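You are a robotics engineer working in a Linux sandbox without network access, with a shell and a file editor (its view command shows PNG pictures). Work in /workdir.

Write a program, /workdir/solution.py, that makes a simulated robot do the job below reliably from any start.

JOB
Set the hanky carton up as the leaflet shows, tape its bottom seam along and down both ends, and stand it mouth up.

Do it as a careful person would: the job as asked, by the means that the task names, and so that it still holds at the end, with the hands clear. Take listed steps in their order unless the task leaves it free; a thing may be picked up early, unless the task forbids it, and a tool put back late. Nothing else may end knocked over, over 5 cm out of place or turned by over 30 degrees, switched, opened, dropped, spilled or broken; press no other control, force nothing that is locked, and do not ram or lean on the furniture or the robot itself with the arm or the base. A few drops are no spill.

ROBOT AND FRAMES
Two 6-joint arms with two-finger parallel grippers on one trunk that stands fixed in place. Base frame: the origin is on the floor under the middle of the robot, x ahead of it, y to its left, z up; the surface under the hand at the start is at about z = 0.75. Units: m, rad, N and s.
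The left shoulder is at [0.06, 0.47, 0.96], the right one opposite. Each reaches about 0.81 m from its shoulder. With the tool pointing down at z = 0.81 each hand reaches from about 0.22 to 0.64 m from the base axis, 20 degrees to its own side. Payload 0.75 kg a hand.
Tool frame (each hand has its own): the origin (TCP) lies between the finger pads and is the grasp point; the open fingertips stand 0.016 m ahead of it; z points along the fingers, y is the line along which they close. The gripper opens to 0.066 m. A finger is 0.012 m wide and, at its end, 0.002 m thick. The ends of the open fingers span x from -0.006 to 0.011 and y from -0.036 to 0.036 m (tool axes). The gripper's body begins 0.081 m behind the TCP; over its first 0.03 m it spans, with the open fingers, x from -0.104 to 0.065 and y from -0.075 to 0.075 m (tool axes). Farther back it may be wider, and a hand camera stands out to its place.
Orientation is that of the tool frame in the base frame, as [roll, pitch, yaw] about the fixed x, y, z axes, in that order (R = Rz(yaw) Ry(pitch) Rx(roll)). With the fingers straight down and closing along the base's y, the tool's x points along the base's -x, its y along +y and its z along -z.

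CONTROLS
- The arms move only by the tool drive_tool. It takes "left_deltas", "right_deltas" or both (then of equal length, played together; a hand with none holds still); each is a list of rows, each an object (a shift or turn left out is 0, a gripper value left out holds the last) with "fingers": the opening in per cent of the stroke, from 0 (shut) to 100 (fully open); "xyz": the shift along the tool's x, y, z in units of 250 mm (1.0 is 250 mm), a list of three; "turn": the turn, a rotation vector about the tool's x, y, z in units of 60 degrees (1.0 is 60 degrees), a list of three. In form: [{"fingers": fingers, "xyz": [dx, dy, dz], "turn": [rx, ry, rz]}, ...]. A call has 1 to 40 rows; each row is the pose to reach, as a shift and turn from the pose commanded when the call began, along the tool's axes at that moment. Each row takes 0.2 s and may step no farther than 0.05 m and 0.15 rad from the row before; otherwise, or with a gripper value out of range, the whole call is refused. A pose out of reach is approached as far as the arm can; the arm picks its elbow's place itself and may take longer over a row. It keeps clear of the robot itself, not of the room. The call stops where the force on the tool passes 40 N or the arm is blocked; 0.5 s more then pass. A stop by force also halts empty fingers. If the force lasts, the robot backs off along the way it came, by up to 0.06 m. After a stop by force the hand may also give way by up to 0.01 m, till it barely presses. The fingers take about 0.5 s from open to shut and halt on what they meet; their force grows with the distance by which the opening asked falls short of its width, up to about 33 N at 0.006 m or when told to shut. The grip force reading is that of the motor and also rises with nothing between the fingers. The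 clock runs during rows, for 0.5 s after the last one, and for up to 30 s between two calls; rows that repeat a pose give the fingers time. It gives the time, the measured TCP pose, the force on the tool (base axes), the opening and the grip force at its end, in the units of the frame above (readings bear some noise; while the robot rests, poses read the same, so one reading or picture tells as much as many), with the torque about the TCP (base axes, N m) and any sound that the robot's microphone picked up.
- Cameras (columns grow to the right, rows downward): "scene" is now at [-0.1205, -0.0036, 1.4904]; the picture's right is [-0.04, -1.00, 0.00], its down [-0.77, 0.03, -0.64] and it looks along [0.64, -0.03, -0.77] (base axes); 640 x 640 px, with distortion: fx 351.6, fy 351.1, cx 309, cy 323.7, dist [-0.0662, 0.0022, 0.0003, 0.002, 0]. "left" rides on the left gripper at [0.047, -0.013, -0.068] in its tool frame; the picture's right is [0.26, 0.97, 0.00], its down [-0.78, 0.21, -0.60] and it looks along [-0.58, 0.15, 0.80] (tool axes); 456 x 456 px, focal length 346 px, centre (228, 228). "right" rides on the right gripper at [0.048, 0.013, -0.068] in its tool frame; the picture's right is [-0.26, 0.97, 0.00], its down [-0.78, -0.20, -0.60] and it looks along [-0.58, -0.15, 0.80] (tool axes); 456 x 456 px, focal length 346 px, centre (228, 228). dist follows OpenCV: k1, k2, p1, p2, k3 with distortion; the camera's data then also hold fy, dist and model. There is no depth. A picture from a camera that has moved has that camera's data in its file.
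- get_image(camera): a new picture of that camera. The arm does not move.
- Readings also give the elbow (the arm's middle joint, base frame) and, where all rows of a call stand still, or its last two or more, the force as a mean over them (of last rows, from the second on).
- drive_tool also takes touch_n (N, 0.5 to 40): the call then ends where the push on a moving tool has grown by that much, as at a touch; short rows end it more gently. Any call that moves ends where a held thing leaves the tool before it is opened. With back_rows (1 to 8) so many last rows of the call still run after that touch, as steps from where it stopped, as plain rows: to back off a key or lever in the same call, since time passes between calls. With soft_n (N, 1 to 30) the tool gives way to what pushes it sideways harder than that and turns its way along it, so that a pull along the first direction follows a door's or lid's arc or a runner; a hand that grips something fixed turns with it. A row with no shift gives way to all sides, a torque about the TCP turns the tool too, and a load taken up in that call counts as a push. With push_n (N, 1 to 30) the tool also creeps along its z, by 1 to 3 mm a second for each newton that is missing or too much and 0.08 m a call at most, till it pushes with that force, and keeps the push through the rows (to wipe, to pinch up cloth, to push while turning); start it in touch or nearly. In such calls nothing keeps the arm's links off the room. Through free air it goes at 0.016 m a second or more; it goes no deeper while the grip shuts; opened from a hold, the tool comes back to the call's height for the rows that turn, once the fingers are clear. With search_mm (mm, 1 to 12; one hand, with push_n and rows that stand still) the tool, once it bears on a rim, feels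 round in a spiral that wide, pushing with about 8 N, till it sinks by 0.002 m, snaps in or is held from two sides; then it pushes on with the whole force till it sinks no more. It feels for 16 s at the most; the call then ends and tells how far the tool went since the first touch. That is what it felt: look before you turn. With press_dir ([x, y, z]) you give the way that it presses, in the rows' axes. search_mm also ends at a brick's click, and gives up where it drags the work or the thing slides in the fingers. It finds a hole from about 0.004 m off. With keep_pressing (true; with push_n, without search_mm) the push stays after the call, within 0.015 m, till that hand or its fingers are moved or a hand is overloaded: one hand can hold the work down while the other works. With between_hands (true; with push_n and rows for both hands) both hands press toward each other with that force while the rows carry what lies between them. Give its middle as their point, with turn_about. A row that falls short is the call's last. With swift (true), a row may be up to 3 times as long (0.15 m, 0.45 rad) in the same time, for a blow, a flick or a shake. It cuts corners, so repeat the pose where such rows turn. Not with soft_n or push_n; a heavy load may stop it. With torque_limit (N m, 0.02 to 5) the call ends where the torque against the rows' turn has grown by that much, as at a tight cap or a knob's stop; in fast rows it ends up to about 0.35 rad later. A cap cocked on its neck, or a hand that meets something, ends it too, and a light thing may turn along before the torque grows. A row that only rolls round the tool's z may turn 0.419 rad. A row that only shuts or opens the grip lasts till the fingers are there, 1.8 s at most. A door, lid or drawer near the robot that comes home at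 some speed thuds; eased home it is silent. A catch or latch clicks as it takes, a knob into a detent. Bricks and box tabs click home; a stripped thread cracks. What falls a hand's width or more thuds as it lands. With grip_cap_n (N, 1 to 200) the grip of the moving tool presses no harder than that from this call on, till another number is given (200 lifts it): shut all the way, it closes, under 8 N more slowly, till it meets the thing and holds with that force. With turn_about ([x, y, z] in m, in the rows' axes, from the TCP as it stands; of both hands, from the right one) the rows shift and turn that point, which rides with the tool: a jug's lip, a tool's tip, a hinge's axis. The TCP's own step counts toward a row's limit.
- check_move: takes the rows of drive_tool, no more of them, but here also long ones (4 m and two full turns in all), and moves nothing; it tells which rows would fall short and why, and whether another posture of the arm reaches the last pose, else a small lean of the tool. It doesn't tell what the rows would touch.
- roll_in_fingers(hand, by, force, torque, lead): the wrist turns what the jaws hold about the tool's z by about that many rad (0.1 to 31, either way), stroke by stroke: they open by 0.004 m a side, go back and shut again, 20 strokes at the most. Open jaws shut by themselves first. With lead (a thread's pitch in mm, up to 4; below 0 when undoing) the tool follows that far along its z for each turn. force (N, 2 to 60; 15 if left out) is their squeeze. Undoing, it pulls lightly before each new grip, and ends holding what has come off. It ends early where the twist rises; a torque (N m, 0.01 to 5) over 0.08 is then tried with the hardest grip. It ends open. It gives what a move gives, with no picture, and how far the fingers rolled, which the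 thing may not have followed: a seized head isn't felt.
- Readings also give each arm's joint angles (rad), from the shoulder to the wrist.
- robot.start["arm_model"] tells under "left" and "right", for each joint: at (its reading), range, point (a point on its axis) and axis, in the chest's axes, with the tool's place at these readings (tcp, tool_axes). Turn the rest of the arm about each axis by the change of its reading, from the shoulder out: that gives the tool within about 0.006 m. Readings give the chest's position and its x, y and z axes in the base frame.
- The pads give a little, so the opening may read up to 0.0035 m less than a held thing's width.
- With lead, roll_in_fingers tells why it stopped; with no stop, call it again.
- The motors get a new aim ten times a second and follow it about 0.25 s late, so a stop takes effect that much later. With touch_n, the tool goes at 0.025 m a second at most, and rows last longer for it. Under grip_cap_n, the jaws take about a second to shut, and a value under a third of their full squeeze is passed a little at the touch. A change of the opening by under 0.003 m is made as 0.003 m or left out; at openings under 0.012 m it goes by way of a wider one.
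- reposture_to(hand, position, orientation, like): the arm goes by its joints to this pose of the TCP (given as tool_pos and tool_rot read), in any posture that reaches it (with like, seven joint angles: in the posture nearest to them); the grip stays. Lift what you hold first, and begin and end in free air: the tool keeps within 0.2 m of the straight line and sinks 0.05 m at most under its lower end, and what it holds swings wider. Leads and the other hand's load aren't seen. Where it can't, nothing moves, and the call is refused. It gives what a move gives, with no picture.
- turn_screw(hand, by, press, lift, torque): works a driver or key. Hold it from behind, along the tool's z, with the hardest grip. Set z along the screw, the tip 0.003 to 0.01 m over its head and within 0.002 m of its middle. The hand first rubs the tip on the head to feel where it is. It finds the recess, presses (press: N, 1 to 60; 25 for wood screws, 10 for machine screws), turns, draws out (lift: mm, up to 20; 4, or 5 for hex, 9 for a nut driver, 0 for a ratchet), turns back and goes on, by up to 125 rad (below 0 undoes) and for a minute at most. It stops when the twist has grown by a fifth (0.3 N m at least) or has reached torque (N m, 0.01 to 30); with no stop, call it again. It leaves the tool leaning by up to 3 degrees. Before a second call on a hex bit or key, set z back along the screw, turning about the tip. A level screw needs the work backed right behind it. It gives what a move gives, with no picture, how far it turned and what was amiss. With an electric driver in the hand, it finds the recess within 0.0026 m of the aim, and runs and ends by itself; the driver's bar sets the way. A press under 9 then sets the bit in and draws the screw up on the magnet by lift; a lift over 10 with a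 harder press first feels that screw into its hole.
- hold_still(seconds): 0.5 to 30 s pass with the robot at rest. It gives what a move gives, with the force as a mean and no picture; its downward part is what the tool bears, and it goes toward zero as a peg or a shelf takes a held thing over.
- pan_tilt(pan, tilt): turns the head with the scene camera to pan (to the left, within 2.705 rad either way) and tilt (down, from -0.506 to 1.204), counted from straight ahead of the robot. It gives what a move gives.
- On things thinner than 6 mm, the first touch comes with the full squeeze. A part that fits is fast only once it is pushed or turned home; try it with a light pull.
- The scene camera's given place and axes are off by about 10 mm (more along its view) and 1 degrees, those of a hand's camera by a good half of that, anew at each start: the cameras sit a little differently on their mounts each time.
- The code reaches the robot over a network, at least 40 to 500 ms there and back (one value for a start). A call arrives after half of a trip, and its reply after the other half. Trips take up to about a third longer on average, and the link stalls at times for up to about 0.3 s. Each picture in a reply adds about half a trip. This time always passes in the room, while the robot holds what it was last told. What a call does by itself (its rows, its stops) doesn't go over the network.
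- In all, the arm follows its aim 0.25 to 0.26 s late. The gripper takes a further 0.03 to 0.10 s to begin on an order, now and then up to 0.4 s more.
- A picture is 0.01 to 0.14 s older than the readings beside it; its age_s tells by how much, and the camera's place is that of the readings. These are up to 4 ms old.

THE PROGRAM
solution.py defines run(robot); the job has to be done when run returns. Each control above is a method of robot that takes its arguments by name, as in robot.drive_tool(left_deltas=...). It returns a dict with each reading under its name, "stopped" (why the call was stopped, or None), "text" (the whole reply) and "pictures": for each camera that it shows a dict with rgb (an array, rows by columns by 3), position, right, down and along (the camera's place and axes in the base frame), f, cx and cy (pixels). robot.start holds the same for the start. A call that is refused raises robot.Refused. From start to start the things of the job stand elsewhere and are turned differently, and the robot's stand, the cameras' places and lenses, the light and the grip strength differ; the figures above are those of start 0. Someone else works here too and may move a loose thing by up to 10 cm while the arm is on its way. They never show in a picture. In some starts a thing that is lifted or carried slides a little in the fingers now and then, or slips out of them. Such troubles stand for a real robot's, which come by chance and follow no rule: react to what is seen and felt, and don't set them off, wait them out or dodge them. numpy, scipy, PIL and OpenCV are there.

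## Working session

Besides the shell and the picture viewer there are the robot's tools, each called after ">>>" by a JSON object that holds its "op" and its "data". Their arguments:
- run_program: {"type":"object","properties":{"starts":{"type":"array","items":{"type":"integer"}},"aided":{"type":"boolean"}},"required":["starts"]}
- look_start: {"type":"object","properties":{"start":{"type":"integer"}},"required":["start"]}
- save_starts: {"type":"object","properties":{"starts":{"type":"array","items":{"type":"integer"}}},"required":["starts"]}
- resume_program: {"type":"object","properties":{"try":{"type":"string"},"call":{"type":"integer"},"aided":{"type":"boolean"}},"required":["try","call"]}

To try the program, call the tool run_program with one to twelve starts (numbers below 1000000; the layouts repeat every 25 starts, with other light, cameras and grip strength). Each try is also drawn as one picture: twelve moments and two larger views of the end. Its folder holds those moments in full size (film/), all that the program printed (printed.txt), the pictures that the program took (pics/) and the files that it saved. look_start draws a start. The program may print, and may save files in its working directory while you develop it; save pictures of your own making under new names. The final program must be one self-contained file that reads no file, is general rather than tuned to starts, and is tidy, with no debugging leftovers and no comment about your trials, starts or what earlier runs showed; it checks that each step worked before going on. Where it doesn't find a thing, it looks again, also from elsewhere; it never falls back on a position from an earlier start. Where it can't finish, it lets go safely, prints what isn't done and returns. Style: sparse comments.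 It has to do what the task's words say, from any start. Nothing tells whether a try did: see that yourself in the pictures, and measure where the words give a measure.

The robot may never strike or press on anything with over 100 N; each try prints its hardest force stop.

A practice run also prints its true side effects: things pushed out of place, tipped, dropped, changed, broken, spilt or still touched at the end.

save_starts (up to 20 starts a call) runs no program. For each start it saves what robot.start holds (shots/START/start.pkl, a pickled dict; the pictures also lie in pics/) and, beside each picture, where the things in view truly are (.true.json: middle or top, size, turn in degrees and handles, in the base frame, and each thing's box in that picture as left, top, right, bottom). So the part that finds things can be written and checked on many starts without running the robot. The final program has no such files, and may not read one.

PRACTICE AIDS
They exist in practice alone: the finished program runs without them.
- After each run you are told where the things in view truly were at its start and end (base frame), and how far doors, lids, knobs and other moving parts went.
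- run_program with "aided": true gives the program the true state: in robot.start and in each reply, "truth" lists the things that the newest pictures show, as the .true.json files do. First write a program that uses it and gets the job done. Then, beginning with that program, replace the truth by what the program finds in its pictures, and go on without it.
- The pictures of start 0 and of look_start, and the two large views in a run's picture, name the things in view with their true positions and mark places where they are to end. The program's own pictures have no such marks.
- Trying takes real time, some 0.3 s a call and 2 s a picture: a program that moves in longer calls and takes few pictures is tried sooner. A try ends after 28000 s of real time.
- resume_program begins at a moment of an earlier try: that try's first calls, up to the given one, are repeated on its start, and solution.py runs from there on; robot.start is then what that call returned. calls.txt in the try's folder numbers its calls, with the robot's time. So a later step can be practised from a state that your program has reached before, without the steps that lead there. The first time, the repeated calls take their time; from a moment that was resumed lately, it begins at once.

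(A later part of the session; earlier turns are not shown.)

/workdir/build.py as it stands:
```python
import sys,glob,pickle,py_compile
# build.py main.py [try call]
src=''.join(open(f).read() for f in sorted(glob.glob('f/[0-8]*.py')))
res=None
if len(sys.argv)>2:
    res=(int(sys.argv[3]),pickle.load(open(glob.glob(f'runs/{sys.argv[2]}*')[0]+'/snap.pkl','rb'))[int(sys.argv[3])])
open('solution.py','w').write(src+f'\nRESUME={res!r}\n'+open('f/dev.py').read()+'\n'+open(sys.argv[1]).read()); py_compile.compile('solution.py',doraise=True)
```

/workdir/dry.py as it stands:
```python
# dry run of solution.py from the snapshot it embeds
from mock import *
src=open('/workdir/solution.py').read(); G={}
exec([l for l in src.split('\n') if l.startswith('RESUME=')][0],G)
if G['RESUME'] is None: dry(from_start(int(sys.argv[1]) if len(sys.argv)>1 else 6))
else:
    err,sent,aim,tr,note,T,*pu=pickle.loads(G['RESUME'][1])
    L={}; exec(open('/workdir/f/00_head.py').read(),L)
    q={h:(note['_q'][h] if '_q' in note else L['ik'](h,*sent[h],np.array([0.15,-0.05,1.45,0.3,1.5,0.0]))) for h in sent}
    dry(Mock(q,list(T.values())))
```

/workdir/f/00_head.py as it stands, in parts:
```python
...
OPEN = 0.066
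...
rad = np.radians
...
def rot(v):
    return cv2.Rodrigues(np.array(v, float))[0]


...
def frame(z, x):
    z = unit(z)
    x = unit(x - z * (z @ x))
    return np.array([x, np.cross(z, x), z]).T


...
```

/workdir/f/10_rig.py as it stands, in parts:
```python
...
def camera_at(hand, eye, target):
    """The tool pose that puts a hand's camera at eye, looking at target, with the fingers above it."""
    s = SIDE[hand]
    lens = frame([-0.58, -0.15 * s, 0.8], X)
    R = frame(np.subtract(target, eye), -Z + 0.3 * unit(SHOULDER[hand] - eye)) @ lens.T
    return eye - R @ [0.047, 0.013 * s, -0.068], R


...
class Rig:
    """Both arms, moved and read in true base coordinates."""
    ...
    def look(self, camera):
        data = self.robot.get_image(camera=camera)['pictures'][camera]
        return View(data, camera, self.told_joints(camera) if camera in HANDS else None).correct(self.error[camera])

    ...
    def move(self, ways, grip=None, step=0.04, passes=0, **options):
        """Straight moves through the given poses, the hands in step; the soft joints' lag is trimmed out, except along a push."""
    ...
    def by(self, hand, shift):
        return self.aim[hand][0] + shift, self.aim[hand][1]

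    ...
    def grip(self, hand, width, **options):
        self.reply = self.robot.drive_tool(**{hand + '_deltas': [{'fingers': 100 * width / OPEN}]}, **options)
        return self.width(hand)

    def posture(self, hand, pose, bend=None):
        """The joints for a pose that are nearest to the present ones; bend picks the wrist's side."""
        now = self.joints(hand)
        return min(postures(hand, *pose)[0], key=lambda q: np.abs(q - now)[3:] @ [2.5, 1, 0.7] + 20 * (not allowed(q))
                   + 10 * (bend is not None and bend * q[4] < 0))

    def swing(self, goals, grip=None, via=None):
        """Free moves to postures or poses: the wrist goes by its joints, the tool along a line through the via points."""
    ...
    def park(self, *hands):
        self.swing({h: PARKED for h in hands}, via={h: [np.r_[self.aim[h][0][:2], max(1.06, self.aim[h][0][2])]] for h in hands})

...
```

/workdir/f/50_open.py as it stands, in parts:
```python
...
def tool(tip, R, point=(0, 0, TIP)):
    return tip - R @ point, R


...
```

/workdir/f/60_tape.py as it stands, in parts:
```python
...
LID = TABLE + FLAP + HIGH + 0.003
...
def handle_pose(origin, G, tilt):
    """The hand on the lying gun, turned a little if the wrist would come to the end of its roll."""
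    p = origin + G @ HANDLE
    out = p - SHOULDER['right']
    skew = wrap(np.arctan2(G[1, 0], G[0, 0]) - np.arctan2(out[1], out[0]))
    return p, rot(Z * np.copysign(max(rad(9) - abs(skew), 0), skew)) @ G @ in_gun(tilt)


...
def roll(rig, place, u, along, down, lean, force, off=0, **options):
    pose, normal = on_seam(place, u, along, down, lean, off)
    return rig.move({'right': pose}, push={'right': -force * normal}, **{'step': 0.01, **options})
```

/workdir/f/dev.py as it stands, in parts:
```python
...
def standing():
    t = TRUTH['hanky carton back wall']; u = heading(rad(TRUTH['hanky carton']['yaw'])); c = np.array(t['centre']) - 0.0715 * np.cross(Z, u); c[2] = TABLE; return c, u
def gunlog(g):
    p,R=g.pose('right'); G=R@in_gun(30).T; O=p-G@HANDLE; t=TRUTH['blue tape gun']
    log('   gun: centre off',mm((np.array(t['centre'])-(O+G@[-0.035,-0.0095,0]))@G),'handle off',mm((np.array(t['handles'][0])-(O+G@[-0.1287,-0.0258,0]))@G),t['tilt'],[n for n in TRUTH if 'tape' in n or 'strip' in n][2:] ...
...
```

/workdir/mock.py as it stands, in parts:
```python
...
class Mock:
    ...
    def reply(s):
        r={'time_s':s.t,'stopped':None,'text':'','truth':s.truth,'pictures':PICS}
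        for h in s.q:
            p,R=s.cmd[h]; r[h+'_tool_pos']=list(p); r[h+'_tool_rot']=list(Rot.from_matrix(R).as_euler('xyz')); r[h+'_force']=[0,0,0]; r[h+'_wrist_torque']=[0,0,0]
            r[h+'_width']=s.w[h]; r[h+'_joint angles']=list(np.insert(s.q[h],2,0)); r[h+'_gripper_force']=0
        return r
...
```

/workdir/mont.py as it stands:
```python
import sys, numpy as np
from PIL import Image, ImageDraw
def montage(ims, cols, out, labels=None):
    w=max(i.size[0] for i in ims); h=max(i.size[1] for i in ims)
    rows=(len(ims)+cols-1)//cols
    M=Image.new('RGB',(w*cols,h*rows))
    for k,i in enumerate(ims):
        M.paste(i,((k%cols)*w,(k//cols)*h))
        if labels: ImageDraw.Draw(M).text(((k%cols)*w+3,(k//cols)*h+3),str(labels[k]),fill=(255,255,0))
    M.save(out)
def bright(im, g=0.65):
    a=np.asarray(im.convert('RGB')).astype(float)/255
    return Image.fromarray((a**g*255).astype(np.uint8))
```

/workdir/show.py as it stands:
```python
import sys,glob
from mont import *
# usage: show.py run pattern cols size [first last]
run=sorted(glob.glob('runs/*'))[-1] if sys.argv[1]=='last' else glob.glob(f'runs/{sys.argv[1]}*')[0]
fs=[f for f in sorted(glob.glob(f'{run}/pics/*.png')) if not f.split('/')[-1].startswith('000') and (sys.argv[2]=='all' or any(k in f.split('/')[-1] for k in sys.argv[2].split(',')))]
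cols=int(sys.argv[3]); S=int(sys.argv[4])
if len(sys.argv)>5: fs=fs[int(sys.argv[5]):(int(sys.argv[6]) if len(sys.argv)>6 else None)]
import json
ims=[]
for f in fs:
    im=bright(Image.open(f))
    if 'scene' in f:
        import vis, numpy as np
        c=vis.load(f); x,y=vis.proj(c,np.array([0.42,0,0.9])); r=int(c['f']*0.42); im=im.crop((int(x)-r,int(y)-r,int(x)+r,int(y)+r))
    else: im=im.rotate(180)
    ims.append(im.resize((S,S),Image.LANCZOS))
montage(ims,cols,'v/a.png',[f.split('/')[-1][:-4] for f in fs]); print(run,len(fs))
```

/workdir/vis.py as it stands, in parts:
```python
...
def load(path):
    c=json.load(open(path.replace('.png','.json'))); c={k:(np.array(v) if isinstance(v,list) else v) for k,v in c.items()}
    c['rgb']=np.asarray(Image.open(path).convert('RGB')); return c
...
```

```bash
cd /workdir && for f in m/*.py; do echo "# $f"; cat $f; done; ls runs; ./L; cat mock.py
```

```text
# m/a.py
def main(robot):
    g=Rig(robot); c,u=standing()
    W=np.r_[(c-0.105*u)[:2],0.89]
    g.swing({'left':camera_at('left',np.array([0.46,0.28,0.90]),W)},OPEN); g.look('left')
    roll(g,c,u,1,-1,52,3,-0.002); g.look('left')
    roll(g,c,u,1,0,54,1.5,-0.004); g.look('left')
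    for d in (0.015,0.035,0.055):
        roll(g,c,u,1,d,55,1.5,-0.006); g.look('left')
    gunlog(g)
    for lean in (48,42,36,30):
        roll(g,c,u,1,0.055,lean,1.5,-0.006,step=0.004); g.look('left')
    roll(g,c,u,1,0.055,30,0,0.04); g.look('left')
# m/b.py
PL,AL=np.array([0.40,0,TABLE]),heading(rad(-92))
def standing():
    if TRUTH['hanky carton']['tilt']<10: return PL,AL
    t=TRUTH['hanky carton back wall']; u=heading(rad(TRUTH['hanky carton']['yaw'])); c=np.array(t['centre'])-0.0715*np.cross(Z,u); c[2]=TABLE; return c,u
def main(robot):
    g=Rig(robot); g.look('scene')
    c,u=standing()
    fold_short(g,'left',c,u); let_go(g,'right',u); c,u=standing()
    hold_back(g,'left',c,u)
    fold_short(g,'right',c,u); let_go(g,'left',u); g.look('scene')
    fold_long(g,*standing()); g.look('scene'); g.wait(2)
# m/c.py
def main(robot):
    g=Rig(robot); g.look('scene'); QUIET[0]=True
    def rel(tag):
        g.look('scene'); p,R=g.pose('right'); t=TRUTH['blue tape gun']; C,H=np.array(t['centre']),np.array(t['handles'][0])
        d=(C-H)@R; tilt=np.degrees(np.arctan2(d[2],d[0])); gx=unit([d[0],0,d[2]]); gz=np.cross(gx,Y)*-1; e=(p-H)@R
        log(tag,f'tilt {tilt:.1f} tcp in gun x {e@gx*1000-128.7:.0f} z {-e@np.cross(gx,Y)*1000:.0f} w{g.width("right")*1000:.1f} gf{g.reply["right_gripper_force"]}',mm(C),t['yaw'],t['tilt'])
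    first=True
    for tilt,x,z in ((25,-0.08,-0.004),(25,-0.072,0.0),(33,-0.075,0.0),(33,-0.075,-0.008)):
        O,G=true_gun(); HANDLE[:]=[x,-0.026,z]; p,R=handle_pose(O,G,tilt); log('---',tilt,x,z)
        if first:
            high=(p+0.16*Z,R); g.swing({'right':g.posture('right',high,1)},OPEN); first=False
            L=np.array([0.45,-0.05,0.86]); g.swing({'left':(L,frame([0,-1,-0.55],-Z))},OPEN)
        g.move({'right':(p+0.04*Z,R)}); g.move({'right':(p,R)},step=0.02,passes=1); g.grip('right',0); rel('grip')
        held=in_gun(30).T; g.load['right']=(3.0,held@-HANDLE,held@(ROLLER-HANDLE))
        g.move({'right':(p+0.025*Z,R)},step=0.008); rel('25')
        g.move({'right':(p+0.06*Z,R)},step=0.02); rel('60'); g.look('left')
        g.wait(4); rel('wait')
        g.move({'right':[(p+0.06*Z+0.04*Y,R),(p+0.1*Z,R),(p+0.06*Z,R)]}); rel('shake')
        g.move({'right':(p+0.003*Z,R)},step=0.012); g.load['right']=(0,Z,Z); g.grip('right',OPEN); g.move({'right':(p+0.05*Z,R)}); g.look('scene')
003_start1
004_start1
005_start6
006_start6
007_start6
008_start6
009_start6
010_start6
011_start6
012_start6
013_start6
014_start6
015_start6
016_start6
017_start6
018_start11
018_start3
018_start6
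019_start6
020_start6
021_start6
022_start6
023_start6
024_start6
025_start6
026_start6
027_start6
028_start6
029_start6
030_start6
031_start6
032_start6
033_start6
034_start6
035_start6
/workdir/runs/035_start6
137 213s sw l[430 202 896] e[0 -0 1] F[-5 1 0] w66 W=91 bB=90 fB=90 lB=90 rB=90 [382 -96 876] -49/90
139 215s m r[288 135 1076] e[6 -3 -4] F[-1 -7 -4] W=91 bB=90 fB=90 lB=90 rB=90 [383 -97 875] -49/90
141 216s m r[283 139 1074] e[4 -3 6] F[-0 -7 -5] W=91 bB=90 fB=90 lB=90 rB=90 [383 -97 875] -49/90
143 217s m r[281 140 1053] e[3 -2 2] F[0 -0 -3] W=91 bB=90 fB=90 lB=90 rB=90 [385 -100 875] -49/90
145 219s m r[281 139 1033] e[3 -3 2] F[-0 1 -3] W=91 bB=90 fB=90 lB=90 rB=90 [385 -100 875] -49/90
147 220s m r[281 139 1014] e[3 -3 2] F[1 -0 -1] W=91 bB=90 fB=90 lB=90 rB=90 [385 -100 875] -49/90
   gun: centre off [-4 -1 3] handle off [-4 -1 -1] 89 []
149 222s m r[293 128 1021] e[4 -1 -5] F[0 9 -5] W=91 bB=90 fB=90 lB=90 rB=90 [385 -100 875] -49/90
151 224s m r[302 114 1036] e[2 -3 -1] F[1 8 -6] W=91 bB=90 fB=90 lB=90 rB=90 [386 -101 875] -49/90
153 226s m r[314 101 1047] e[3 -3 0] F[0 8 -4] W=91 bB=90 fB=90 lB=90 rB=90 [387 -102 875] -49/90
155 228s m r[326 88 1055] e[3 -2 1] F[1 8 -4] W=91 bB=90 fB=90 lB=90 rB=90 [389 -104 875] -50/90
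157 230s m r[290 125 1059] e[-2 -0 5] F[-1 -5 -5] W=91 bB=90 fB=90 lB=90 rB=90 [389 -104 875] -50/90
import numpy as np, sys, pickle, json, os, glob
from scipy.spatial.transform import Rotation as Rot
K={'np':np}; exec(open('/workdir/src/kin.py').read(),K); fk,ik,LIM=K['fk'],K['ik'],K['LIMITS']
PICS=pickle.load(open('/workdir/shots/6/start.pkl','rb'))['pictures']
class Refused(Exception): pass
class Mock:
    Refused=Refused
    def __init__(s,q,truth=None,script=None):
        s.q={h:np.array(v,float) for h,v in q.items()}; s.w={h:0.066 for h in q}; s.t=0; s.truth=truth or []; s.n=0
        s.cmd={h:fk(h,s.q[h])[:2] for h in q}; s.start=s.reply(); s.script=script; s.trace=[]
    def reply(s):
        r={'time_s':s.t,'stopped':None,'text':'','truth':s.truth,'pictures':PICS}
        for h in s.q:
            p,R=s.cmd[h]; r[h+'_tool_pos']=list(p); r[h+'_tool_rot']=list(Rot.from_matrix(R).as_euler('xyz')); r[h+'_force']=[0,0,0]; r[h+'_wrist_torque']=[0,0,0]
            r[h+'_width']=s.w[h]; r[h+'_joint angles']=list(np.insert(s.q[h],2,0)); r[h+'_gripper_force']=0
        return r
    def drive_tool(s,left_deltas=None,right_deltas=None,**kw):
        s.n+=1
        for h,rows in (('left',left_deltas),('right',right_deltas)):
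            if not rows: continue
            p0,R0=s.cmd[h]; bad=[]; last=(p0,R0); worst=1
            for i,row in enumerate(rows):
                p=p0+R0@np.array(row.get('xyz',[0,0,0]))*0.25; R=R0@Rot.from_rotvec(np.array(row.get('turn',[0,0,0]))*np.pi/3).as_matrix()
                if np.linalg.norm(p-last[0])>0.05 or Rot.from_matrix(R@last[1].T).magnitude()>0.15: bad.append(f'{i}:step')
                last=(p,R)
                q,m=ik(h,p,R,s.q[h])
                for j in (3,5): q[j]+=2*np.pi*np.round((s.q[h][j]-q[j])/(2*np.pi))
                if m<0.003: bad.append(f'{i}:reach{m*1000:.0f}')
                for j in range(6):
                    if not LIM[j,0]<q[j]<LIM[j,1]: bad.append(f'{i}:q{j}={q[j]:.2f}')
                if np.abs(q-s.q[h]).max()>0.6: bad.append(f'{i}:jump{np.abs(q-s.q[h]).max():.1f}')
                s.q[h]=q; worst=min(worst,m); s.trace.append((h,q.copy()))
                if 'fingers' in row: s.w[h]=row['fingers']*0.00066
            s.cmd[h]=last
            if bad or os.environ.get('V'): print(f'call {s.n} {h} p={last[0].round(3)} q={s.q[h].round(2)} margin={worst*1000:.0f}',bad[:2],bad[-1:] if len(bad)>2 else '')
        s.t+=0.5+0.2*len(left_deltas or right_deltas)
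        if s.script: s.script(s)
        return s.reply()
    def get_image(s,camera): return s.reply()
    def hold_still(s,seconds): return s.reply()
    def reposture_to(s,hand,position,orientation,like):
        print('REPOSTURE',s.n,hand); s.q[hand]=np.delete(like,2); s.cmd[hand]=fk(hand,s.q[hand])[:2]; return s.reply()
    def pan_tilt(s,**k): return s.reply()
def last_q(run):
    rec=pickle.load(open(glob.glob(f'/workdir/runs/{run}*')[0]+'/rec.pkl','rb')); q={}
    for r in rec: q[r[0]]=np.delete(r[6],2)
    return q
def dry(m,patch=None):
    os.makedirs('/tmp/dry',exist_ok=True); os.chdir('/tmp/dry'); G={}; exec(open('/workdir/solution.py').read(),G); G['fit_errors']=lambda v:(G['RIG'][0].error,0,0); G.update(patch(G) if patch else {}); G['run'](m); return G

def from_start(n):
    st=pickle.load(open(f'/workdir/shots/{n}/start.pkl','rb')); tr=json.load(open(glob.glob(f'/workdir/shots/{n}/pics/*scene*.true.json')[0]))
    return Mock({h:np.delete(st[h+'_joint angles'],2) for h in ('left','right')},tr if isinstance(tr,list) else tr['things'])
```

```bash
cd /workdir && cat runs/032*/log.txt; cat runs/033*/log.txt; cat runs/034*/log.txt
```

```text
99 152s sw l[502 58 1049] e[2 -0 0] F[-5 3 -2] w0 r[361 -174 1050] e[-2 -1 2] F[-2 0 -0] w0 W=87 lB=81 rB=88 [384 -101 875] -45/90
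101 154s m l[507 24 995] e[2 0 1] F[-5 4 -1] r[369 -135 993] e[-1 1 -2] F[-1 -0 0] W=87 lB=81 rB=88 [384 -101 875] -45/90
102 156s m l[492 10 988] e[4 3 -6] F[6 -4 0] r[387 -120 995] e[1 -1 1] F[-5 -4 0] W=88 fB=3 lB=81 rB=88 [383 -101 875] -46/90
103 157s m l[490 8 989] e[14 13 -2] F[7 -2 0] r[398 -109 992] e[-0 -2 1] F[-6 -5 0] W=89 bB=12 fB=11 lB=81 rB=88 [389 -95 875] -47/90
104 158s m l[488 4 987] e[22 20 5] F[8 4 4] r[410 -98 985] e[1 -2 3] F[-6 -7 3] W=90 bB=20 fB=26 lB=82 rB=88 [392 -93 875] -49/90
105 159s m l[495 6 984] e[37 30 15] F[6 13 12] r[420 -90 982] e[3 -2 13] F[-10 -15 14] W=90 bB=23 fB=32 lB=83 rB=88 bT=8 fT=-7 [398 -88 875] -49/90
106 160s m l[458 -25 955] e[4 3 0] F[4 2 7] r[423 -84 953] e[2 0 -2] F[-2 -6 6] W=90 bB=88 fB=87 lB=90 rB=90 bT=-2 fT=7 [384 -98 875] -49/90
107 161s m l[451 -32 952] e[-2 -3 10] F[1 6 14] r[424 -83 950] e[2 1 7] F[-1 -5 12] W=90 bB=90 fB=90 lB=90 rB=90 fT=7 [384 -99 875] -49/90
108 162s wait W=90 bB=90 fB=90 lB=90 rB=90 fT=7 [384 -99 875] -49/90
109 164s m l[455 26 1027] e[-1 -1 -4] F[5 -5 0] r[401 -143 1032] e[-2 -0 1] F[3 2 0] W=91 bB=49 fB=49 lB=88 rB=88 [381 -97 875] -49/90
111 166s m l[373 21 1014] e[-1 -1 0] F[2 -5 -0] W=91 bB=49 fB=49 lB=88 rB=88 [381 -97 875] -49/90
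112 168s m l[374 19 959] e[1 -3 11] F[0 -0 8] W=91 bB=81 fB=80 lB=89 rB=89 [381 -97 875] -49/90
113 168s m l[374 20 952] e[-0 -2 3] F[1 -2 24] W=91 bB=90 fB=90 lB=90 rB=90 [381 -97 875] -49/90
115 173s sw r[425 -374 933] e[-0 1 0] F[0 -1 2] w66 W=91 bB=90 fB=90 lB=90 rB=90 [381 -97 875] -49/90
116 174s m r[426 -370 814] e[0 5 1] F[1 1 0] W=91 bB=90 fB=90 lB=90 rB=90 [381 -97 875] -49/90
118 177s m r[426 -373 773] e[0 2 0] F[1 -0 0] W=91 bB=90 fB=90 lB=90 rB=90 [381 -97 875] -49/90
119 178s g r[426 -374 773] e[1 1 0] F[1 0 2] w22 W=91 bB=90 fB=90 lB=90 rB=90 [381 -97 875] -49/90
120 181s m r[427 -373 937] e[1 2 4] F[0 -0 -6] W=91 bB=90 fB=90 lB=90 rB=90 [381 -97 875] -49/90
121 188s sw r[627 -259 1020] e[-1 2 6] F[0 1 -2] w22 W=91 bB=90 fB=90 lB=90 rB=90 [381 -97 875] -49/90
123 189s m r[616 -245 1015] e[1 1 1] F[7 2 -5] W=91 bB=90 fB=90 lB=90 rB=90 [381 -97 875] -49/90
   gun: centre off [1 -1 -0] handle off [2 -3 -5] 88 []
  !! 124 drive_tool heard: rip
124 190s m r[606 -239 1015] e[1 -4 2] F[8 -2 -5] W=91 bB=90 fB=90 lB=90 rB=90 [381 -97 875] -49/90
125 192s m r[603 -232 1068] e[-2 3 4] F[2 -1 -4] W=91 bB=90 fB=90 lB=90 rB=90 [381 -97 875] -49/90
127 193s m r[599 -224 1072] e[-3 9 -1] F[4 1 -2] W=91 bB=90 fB=90 lB=90 rB=90 [381 -97 875] -49/90
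  !! 128 drive_tool heard: rip
128 194s m r[587 -219 1085] e[3 -8 -2] F[6 -1 2] W=91 bB=90 fB=90 lB=90 rB=90 [381 -97 875] -49/90
  !! 130 drive_tool heard: rip, rip, rip, rip
130 200s m r[442 -48 1126] e[1 -1 -3] F[-2 -4 -0] W=91 bB=90 fB=90 lB=90 rB=90 [381 -97 875] -49/90
   gun: centre off [-1 -2 1] handle off [-1 -2 -3] 87 []
132 201s m l[332 67 999] e[-2 0 -0] F[2 -3 0] W=91 bB=90 fB=90 lB=90 rB=90 [381 -97 875] -49/90
133 204s sw l[432 356 1129] e[-2 3 1] F[-3 1 -3] w66 W=91 bB=90 fB=90 lB=90 rB=90 [381 -97 875] -49/90
  !! 135 drive_tool heard: rip, rip, rip
135 209s m r[302 112 1094] e[-1 1 -5] F[-0 -6 0] W=91 bB=90 fB=90 lB=90 rB=90 [382 -96 876] -49/90
   gun: centre off [-3 -0 3] handle off [-3 -1 -1] 88 []
137 213s sw l[403 153 913] e[-1 0 1] F[-4 1 0] w66 W=91 bB=90 fB=90 lB=90 rB=91 [382 -96 876] -49/90
139 215s m r[294 127 1085] e[6 -4 -4] F[-1 -7 -5] W=91 bB=90 fB=90 lB=90 rB=90 [382 -96 875] -49/90
141 216s m r[286 135 1082] e[4 -2 5] F[-0 -8 -5] W=91 bB=90 fB=90 lB=90 rB=90 [382 -96 875] -49/90
143 218s m r[286 135 1026] e[4 -3 4] F[0 0 -2] W=91 bB=90 fB=90 lB=90 rB=90 [382 -96 875] -49/90
   gun: centre off [-4 -0 3] handle off [-4 -1 -0] 89 []
  !! 145 drive_tool heard: snap | stopped in row 4 (right hand): the arm was blocked; the commanded pose is now the measured one
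145 220s m r[303 118 970] e[0 0 0] F[-0 -6 -4] W=91 bB=90 fB=90 lB=90 rB=90 [394 -110 875] -50/90
147 223s m r[323 94 1063] e[4 -0 9] F[0 7 -4] W=91 bB=90 fB=90 lB=90 rB=90 [394 -110 875] -50/90
149 224s m r[343 70 1069] e[4 -1 7] F[1 6 -4] W=91 bB=90 fB=90 lB=90 rB=90 [394 -110 875] -50/90
151 226s m r[362 46 1073] e[1 -1 9] F[2 6 -4] W=91 bB=90 fB=90 lB=90 rB=90 [394 -110 875] -50/90
153 228s m r[330 77 1074] e[-5 1 10] F[-2 -4 -5] W=91 bB=90 fB=90 lB=90 rB=90 [394 -110 875] -50/90
155 231s m r[383 -225 1181] e[-1 -1 17] F[3 3 -3] W=91 bB=90 fB=90 lB=90 rB=90 [397 -113 875] -50/90
158 233s sw l[325 135 957] e[-1 1 5] F[4 -2 0] w66 W=91 bB=90 fB=90 lB=90 rB=90 [397 -113 875] -50/90
160 235s sw l[336 68 1036] e[-3 0 1] F[-3 4 -2] w66 W=91 bB=90 fB=90 lB=90 rB=90 [397 -113 875] -50/90
```

```bash
cd /workdir && cat > m/a.py <<'EOF'
def hold_side(rig, place, u):
    v = np.cross(Z, u)
    R = frame((u * np.sin(rad(25)) - v * np.cos(rad(25))) * np.cos(rad(48)) - Z * np.sin(rad(48)), -Z)
    tip = np.r_[(place - 0.03 * u + 0.055 * v)[:2], LID]
    rig.swing({'left': tool(tip + 0.04 * Z + 0.02 * v, R)}, 0)
    rig.move({'left': tool(tip + 0.004 * Z, R)}, step=0.012, passes=1)
    rig.move({'left': tool(tip + 0.002 * Z, R)}, push={'left': -6 * Z})
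def main(robot):
    g=Rig(robot); c,u=standing()
    hold_side(g,c,u); g.look('scene')
    roll(g,c,u,0.1,0,45,4); g.look('left')
    roll(g,c,u,1,-1,52,3)
    roll(g,c,u,1,0,54,3); g.look('left')
    for d in (0.015,0.03,0.045,0.055):
        roll(g,c,u,1,d,55,3,step=0.005)
    g.look('left'); g.look('scene')
    gunlog(g)
    for lean in (48,42,36,30,24):
        roll(g,c,u,1,0.055,lean,3,step=0.004)
        if 'snap' in g.reply['text']: break
    g.look('left'); g.look('scene')
EOF
python3 build.py m/a.py 032 134 && V=1 python3 dry.py
```

```text
call 1 left p=[0.475 0.044 0.999] q=[ 0.55  0.83  0.68  0.82  1.54 -1.43] margin=18 [] 
call 2 left p=[0.461 0.029 0.974] q=[ 0.58  0.78  0.86  0.83  1.4  -1.5 ] margin=22 [] 
call 3 left p=[0.464 0.029 0.954] q=[ 0.59  0.83  0.83  0.82  1.41 -1.49] margin=30 [] 
call 4 left p=[0.462 0.032 0.937] q=[ 0.59  0.84  0.85  0.81  1.41 -1.49] margin=32 [] 
call 5 right p=[0.301 0.117 1.098] q=[ 1.45  0.64  0.9  -1.14  1.14  0.58] margin=37 [] 
call 6 right p=[0.288 0.137 1.09 ] q=[ 1.49  0.79  0.7  -1.21  1.24  0.43] margin=19 [] 
call 7 right p=[0.281 0.143 1.081] q=[ 1.5   0.83  0.68 -1.25  1.25  0.42] margin=18 [] 
call 8 right p=[0.279 0.146 1.065] q=[ 1.51  0.82  0.74 -1.27  1.23  0.48] margin=21 [] 
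call 9 right p=[0.279 0.145 1.055] q=[ 1.51  0.81  0.79 -1.28  1.21  0.53] margin=25 [] 
call 10 right p=[0.279 0.146 1.031] q=[ 1.51  0.84  0.83 -1.3   1.2   0.58] margin=29 [] 
call 11 right p=[0.278 0.146 1.02 ] q=[ 1.51  0.84  0.86 -1.31  1.19  0.61] margin=32 [] 
call 12 right p=[0.292 0.128 1.049] q=[ 1.47  0.71  0.97 -1.25  1.13  0.69] margin=35 [] 
call 13 right p=[0.302 0.116 1.056] q=[ 1.44  0.63  1.07 -1.21  1.06  0.76] margin=49 [] 
call 14 right p=[0.314 0.102 1.062] q=[ 1.4   0.56  1.16 -1.17  0.98  0.82] margin=60 [] 
call 15 right p=[0.325 0.088 1.067] q=[ 1.36  0.48  1.24 -1.13  0.9   0.88] margin=72 [] 
call 16 right p=[0.337 0.073 1.071] q=[ 1.31  0.42  1.32 -1.09  0.82  0.93] margin=85 [] 
```

>>> {"op": "resume_program", "data": {"try": "032_start6", "call": 134, "aided": true}}

```text
start 6: the program ran to its end; ended at 231 s after 21 calls; force stops 0; side effects: hanky carton back bottom is still touched; tape gun is still touched; picture: runs/036_start6/film.png
truly, at the start (base frame, m): hanky carton middle [0.466, 0.077, 0.751], turned -97.0 degrees; hanky carton left bottom flap middle [0.384, 0.123, 0.757], turned to 0.0 degrees (shut 90.0, open 0.0); hanky carton back bottom flap middle [0.359, -0.05, 0.76], turned to 0.0 degrees (shut 90.0, open 0.0); hanky carton front bottom flap middle [0.377, 0.089, 0.751], turned to 0.0 degrees (shut 90.0, open 0.0); hanky carton left wall middle [0.471, 0.112, 0.757], turned to 2.0 degrees (shut 90.0, open 0.0); hanky carton back wall middle [0.449, -0.062, 0.76], turned to 178.0 degrees (shut 90.0, open 0.0); hanky carton left top flap middle [0.557, 0.101, 0.757], turned to 0.0 degrees (shut 90.0, open 0.0); hanky carton back top flap middle [0.538, -0.073, 0.76], turned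 to 0.0 degrees (shut 90.0, open 0.0); blue tape gun middle [0.466, -0.352, 0.779], turned 8.0 degrees; marker pen middle [0.605, 0.375, 0.759], turned 7.0 degrees; new tape roll middle [0.605, 0.465, 0.774], turned -90.0 degrees
truly, at the end (base frame, m): hanky carton middle [0.376, -0.101, 0.875], turned -49.0 degrees; hanky carton back bottom flap middle [0.456, -0.029, 0.93], turned to 90.3 degrees (shut 90.0, open 0.0); blue tape gun middle [0.323, 0.073, 1.023], turned -53.0 degrees; hanky carton back wall middle [0.483, -0.005, 0.875], turned to 89.3 degrees (shut 90.0, open 0.0); hanky carton front bottom flap middle [0.403, -0.078, 0.93], turned to 90.3 degrees (shut 90.0, open 0.0); hanky carton back top flap middle [0.485, -0.003, 0.785], turned to -4.8 degrees (shut 90.0, open 0.0); hanky carton front top flap middle [0.379, -0.099, 0.785], turned to 6.0 degrees (shut 90.0, open 0.0); carton leaflet middle [0.796, 0.104, 0.883], turned -73.0 degrees; marker pen middle [0.605, 0.375, 0.759], turned 7.0 degrees
truly, parts that move: hanky carton left bottom flap turns from 90 (shut) to 0 (open) degrees: 0 at the start, 0 to 90.5 on the way, 90 at the end; hanky carton back bottom flap turns from 90 (shut) to 0 (open) degrees: 0 at the start, 0 to 90.4 on the way, 90.3 at the end; hanky carton front bottom flap turns from 90 (shut) to 0 (open) degrees: 0 at the start, -1.4 to 90.4 on the way, 90.3 at the end; hanky carton left wall turns from 90 (shut) to 0 (open) degrees: 2 at the start, 2 to 90.8 on the way, 90.7 at the end; hanky carton back wall turns from 90 (shut) to 0 (open) degrees: 178 at the start, 89.2 to 178 on the way, 89.3 at the end; hanky carton left top flap turns from 90 (shut) to 0 (open) degrees: 0 at the start, 0 to 0 on the way, -0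 at the end; hanky carton back top flap turns from 90 (shut) to 0 (open) degrees: 0 at the start, -4.8 to 7.9 on the way, -4.8 at the end; hanky carton right bottom flap turns from 90 (shut) to 0 (open) degrees: 88 at the start, 87.9 to 90.6 on the way, 90 at the end
```

```bash
cd /workdir && ./L; python3 show.py last all 4 400
```

```text
/workdir/runs/036_start6
  !! 135 drive_tool heard: rip
135 208s sw l[476 34 985] e[0 1 -0] F[-7 4 -2] w0 W=91 bB=90 fB=90 lB=90 rB=90 [381 -97 875] -49/90
137 210s m l[465 23 953] e[5 3 4] F[9 -4 4] W=91 bB=90 fB=90 lB=90 rB=90 [381 -97 875] -49/90
138 211s m l[463 22 952] e[3 1 5] F[4 -2 18] W=91 bB=90 fB=90 lB=90 rB=90 fT=3 [379 -99 875] -49/90
  !! 140 drive_tool heard: rip, rip
140 216s m r[303 112 1095] e[-1 0 -4] F[0 -7 -2] W=91 bB=90 fB=90 lB=90 rB=90 bT=-5 fT=6 [376 -101 875] -49/90
142 218s m r[288 134 1077] e[7 -3 -4] F[-1 -3 -4] W=91 bB=90 fB=90 lB=90 rB=90 bT=-5 fT=6 [376 -101 875] -49/90
143 219s m r[285 138 1073] e[10 -6 4] F[-1 -8 -5] W=91 bB=90 fB=90 lB=90 rB=90 bT=-5 fT=6 [376 -101 875] -49/90
145 221s m r[279 143 1058] e[5 -3 7] F[-0 -0 -4] W=91 bB=90 fB=90 lB=90 rB=90 bT=-5 fT=6 [376 -101 875] -49/90
146 222s m r[277 141 1040] e[3 -4 4] F[-2 1 -2] W=91 bB=90 fB=90 lB=90 rB=90 bT=-5 fT=6 [376 -101 875] -49/90
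147 224s m r[277 141 1023] e[3 -4 2] F[-1 0 -2] W=91 bB=90 fB=90 lB=90 rB=90 bT=-5 fT=6 [376 -101 875] -49/90
148 225s m r[278 143 1013] e[3 -2 2] F[-1 1 -3] W=91 bB=90 fB=90 lB=90 rB=90 bT=-5 fT=6 [376 -101 875] -49/90
   gun: centre off [-4 -1 4] handle off [-4 -0 -1] 89 []
151 227s m r[289 130 1020] e[4 -2 -6] F[-1 10 -5] W=91 bB=90 fB=90 lB=90 rB=90 bT=-5 fT=6 [376 -101 875] -49/90
152 229s m r[297 118 1036] e[2 -2 -1] F[0 10 -5] W=91 bB=90 fB=90 lB=90 rB=90 bT=-5 fT=6 [376 -101 875] -49/90
  !! 153 drive_tool heard: snap
153 231s m r[307 106 1046] e[-1 -1 -0] F[-0 8 -3] W=91 bB=90 fB=90 lB=90 rB=90 bT=-5 fT=6 [376 -101 875] -49/90
runs/036_start6 8
```

View /workdir/v/a.png

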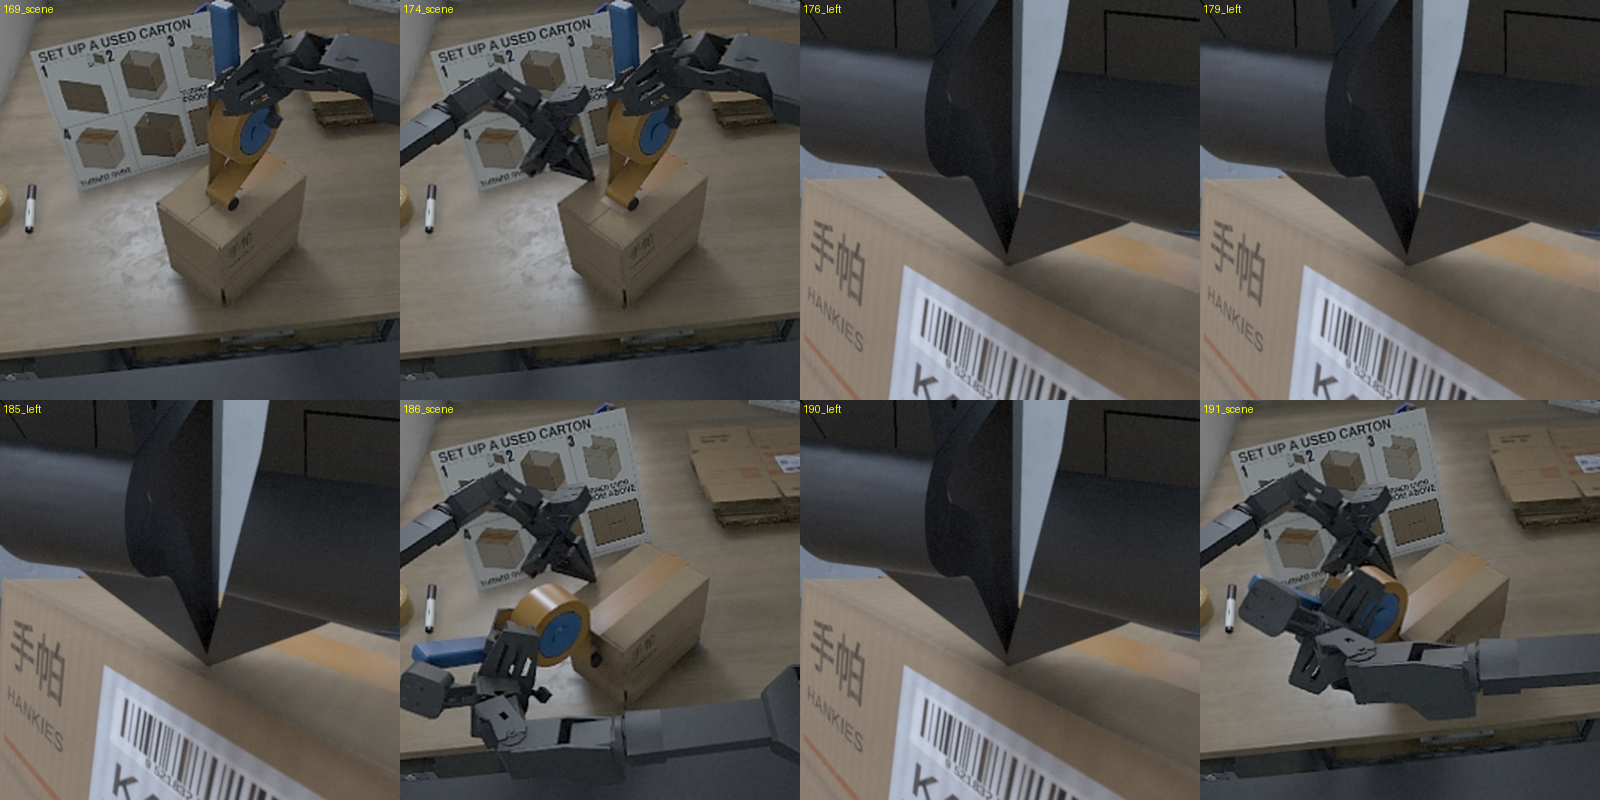

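```bash
cd /workdir && cat > m/a.py <<'EOF'
def main(robot):
    g=Rig(robot); c,u=standing(); v=np.cross(Z,u)
    roll(g,c,u,1,0.055,36,0,0.05)
    g.move({'left':g.by('left',0.05*Z+0.03*v)}); g.park('left')
    O=np.array([0.466,-0.352,0.779]); G=rot(Z*rad(8)); O=O+G@[0.035,0.0095,0]
    p,R=handle_pose(O,G,30)
    g.move({'right':g.by('right',0.1*Z)})
    g.swing({'right':g.posture('right',(p+0.16*Z,R),1)},via={'right':[[0.35,-0.1,1.17],[0.42,-0.3,1.12]]}); g.look('scene')
    g.move({'right':(p+0.03*Z,R)},passes=1); g.move({'right':(p+0.002*Z,R)},step=0.008); g.load['right']=(0,Z,Z); g.grip('right',OPEN); g.move({'right':(p+0.16*Z,R)})
    W=np.r_[(c+0.105*u)[:2],0.89]
    g.swing({'right':camera_at('right',W+0.17*u-0.05*v+0.06*Z,W)},OPEN); g.look('right')
    W=np.r_[(c-0.105*u)[:2],0.89]
    g.swing({'left':camera_at('left',W-0.17*u+0.05*v+0.06*Z,W)},OPEN); g.look('left'); g.look('scene')
EOF
tail -3 runs/036*/calls.txt; python3 build.py m/a.py 036 155 && V=1 python3 dry.py
```

```text
153 230.6 s drive_tool
154 230.8 s get_image
155 231.0 s get_image
call 1 right p=[0.252 0.154 1.034] q=[ 1.52  0.76  0.87 -1.12  1.12  0.78] margin=34 [] 
call 2 left p=[0.491 0.054 1.039] q=[ 0.52  0.86  0.51  0.84  1.61 -1.37] margin=8 [] 
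call 3 left p=[0.419 0.364 1.149] q=[ 0.05 -0.12  1.5   0.45  1.51 -0.05] margin=7 [] 
call 4 right p=[0.258 0.152 1.135] q=[ 1.51  0.9   0.27 -0.98  1.34  0.35] margin=0 ['3:reach0'] 
call 5 right p=[ 0.418 -0.361  0.918] q=[ 0.36 -0.1   2.29 -0.28  0.44 -2.62] margin=5 [] 
call 6 right p=[ 0.41  -0.362  0.784] q=[ 0.36  0.29  2.41 -2.03  0.12 -0.83] margin=316 ['3:jump0.9'] 
call 7 right p=[ 0.425 -0.366  0.809] q=[ 0.32  0.23  2.4  -2.12  0.1  -0.75] margin=332 [] 
call 8 right p=[ 0.413 -0.372  0.759] q=[ 0.33  0.38  2.4  -2.45  0.17 -0.41] margin=332 [] 
call 9 right p=[ 0.413 -0.372  0.759] q=[ 0.33  0.38  2.4  -2.45  0.17 -0.41] margin=332 [] 
call 10 right p=[ 0.417 -0.362  0.923] q=[ 0.36 -0.12  2.29 -0.27  0.45 -2.63] margin=302 ['2:jump1.1'] 
call 11 right p=[ 0.507 -0.211  0.893] q=[ 0.31  1.07  0.57  0.65  1.97 -1.4 ] margin=10 [] 
call 12 left p=[0.332 0.115 0.946] q=[ 0.69  0.09  2.07  1.    0.63 -1.1 ] margin=145 [] 
```

```bash
cd /workdir && python3 - <<'EOF'
s=open('m/a.py').read()
s=s.replace("    g.move({'right':g.by('right',0.1*Z)})\n","    g.move({'right':g.by('right',0.09*Z-0.03*Y)})\n").replace("passes=1); g.move({'right':(p+0.002","passes=1,step=0.02); g.move({'right':(p+0.002").replace("g.move({'right':(p+0.16*Z,R)})","g.move({'right':(p+0.16*Z,R)},step=0.02)").replace("0.05*Z+0.03*v","0.04*Z+0.03*Y")
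open('m/a.py','w').write(s)
EOF
python3 build.py m/a.py 036 155 && python3 dry.py
```

```text
call 10 right p=[ 0.417 -0.362  0.923] q=[ 0.36 -0.12  2.29 -0.27  0.45 -2.63] margin=302 ['2:jump0.7'] 
```

>>> {"op": "resume_program", "data": {"try": "036_start6", "call": 155, "aided": true}}

```text
start 6: the program ran to its end; ended at 241 s after 5 calls; force stops 0; side effects: tape gun is still touched; picture: runs/037_start6/film.png
truly, at the start (base frame, m): hanky carton middle [0.466, 0.077, 0.751], turned -97.0 degrees; hanky carton left bottom flap middle [0.384, 0.123, 0.757], turned to 0.0 degrees (shut 90.0, open 0.0); hanky carton back bottom flap middle [0.359, -0.05, 0.76], turned to 0.0 degrees (shut 90.0, open 0.0); hanky carton front bottom flap middle [0.377, 0.089, 0.751], turned to 0.0 degrees (shut 90.0, open 0.0); hanky carton left wall middle [0.471, 0.112, 0.757], turned to 2.0 degrees (shut 90.0, open 0.0); hanky carton back wall middle [0.449, -0.062, 0.76], turned to 178.0 degrees (shut 90.0, open 0.0); hanky carton left top flap middle [0.557, 0.101, 0.757], turned to 0.0 degrees (shut 90.0, open 0.0); hanky carton back top flap middle [0.538, -0.073, 0.76], turned to 0.0 degrees (shut 90.0, open 0.0); blue tape gun middle [0.466, -0.352, 0.779], turned 8.0 degrees; marker pen middle [0.605, 0.375, 0.759], turned 7.0 degrees; new tape roll middle [0.605, 0.465, 0.774], turned -90.0 degrees
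truly, at the end (base frame, m): hanky carton middle [0.423, -0.147, 0.875], turned -37.0 degrees; blue tape gun middle [0.297, 0.068, 0.975], turned -62.0 degrees; hanky carton left wall middle [0.38, -0.025, 0.875], turned to 90.7 degrees (shut 90.0, open 0.0); hanky carton left bottom flap middle [0.409, -0.046, 0.927], turned to 90.0 degrees (shut 90.0, open 0.0); hanky carton left top flap middle [0.38, -0.025, 0.788], turned to -0.0 degrees (shut 90.0, open 0.0); hanky carton back bottom flap middle [0.486, -0.06, 0.93], turned to 90.3 degrees (shut 90.0, open 0.0); hanky carton front bottom flap middle [0.444, -0.119, 0.93], turned to 90.3 degrees (shut 90.0, open 0.0); hanky carton back wall middle [0.508, -0.031, 0.875], turned to 89.3 degrees (shut 90.0, open 0.0); hanky carton back top flap middle [0.508, -0.031, 0.785], turned to -1.1 degrees (shut 90.0, open 0.0); hanky carton front top flap middle [0.424, -0.147, 0.785], turned to 1.2 degrees (shut 90.0, open 0.0); new tape roll middle [0.605, 0.465, 0.774], turned -90.0 degrees; marker pen middle [0.605, 0.375, 0.759], turned 7.0 degrees
truly, parts that move: hanky carton left bottom flap turns from 90 (shut) to 0 (open) degrees: 0 at the start, 0 to 90.3 on the way, 90 at the end; hanky carton back bottom flap turns from 90 (shut) to 0 (open) degrees: 0 at the start, 0 to 90.4 on the way, 90.3 at the end; hanky carton front bottom flap turns from 90 (shut) to 0 (open) degrees: 0 at the start, 0 to 90.4 on the way, 90.3 at the end; hanky carton left wall turns from 90 (shut) to 0 (open) degrees: 2 at the start, 2 to 90.7 on the way, 90.7 at the end; hanky carton back wall turns from 90 (shut) to 0 (open) degrees: 178 at the start, 89.3 to 178 on the way, 89.3 at the end; hanky carton left top flap turns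 from 90 (shut) to 0 (open) degrees: 0 at the start, 0 to 0 on the way, -0 at the end; hanky carton back top flap turns from 90 (shut) to 0 (open) degrees: 0 at the start, -4.8 to 0.5 on the way, -1.1 at the end; hanky carton front top flap turns from 90 (shut) to 0 (open) degrees: 0.8 at the start, 0.8 to 6 on the way, 1.2 at the end
```

```bash
cd /workdir && ./L; python3 show.py last all 4 400 1
```

```text
/workdir/runs/037_start6
156 233s m r[267 142 1054] e[-3 1 8] F[-0 -7 -4] W=91 bB=90 fB=90 lB=90 rB=90 bT=-5 fT=6 [376 -101 875] -49/90
157 234s m l[460 51 982] e[0 0 -5] F[7 -3 1] W=91 bB=90 fB=90 lB=90 rB=90 [372 -91 875] -48/90
158 238s sw l[433 356 1129] e[-1 2 1] F[4 -2 1] w0 W=91 bB=90 fB=90 lB=90 rB=90 [372 -91 875] -48/90
  !! 159 drive_tool stopped in row 3 (right hand): the arm was blocked; the commanded pose is now the measured one
159 239s m r[268 129 1060] e[0 0 0] F[-0 2 -2] W=91 bB=90 fB=90 lB=90 rB=90 [372 -91 875] -48/90
  !! 160 drive_tool stopped in row 4 (right hand): the arm was blocked; the commanded pose is now the measured one
ENDED Trouble('an arm met something on its way')Traceback (most recent call last):
  File "/workdir/show.py", line 17, in <module>
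    montage(ims,cols,'v/a.png',[f.split('/')[-1][:-4] for f in fs]); print(run,len(fs))
    ~~~~~~~^^^^^^^^^^^^^^^^^^^^^^^^^^^^^^^^^^^^^^^^^^^^^^^^^^^^^^^^
  File "/workdir/mont.py", line 4, in montage
    w=max(i.size[0] for i in ims); h=max(i.size[1] for i in ims)
ValueError: max() iterable argument is empty
```

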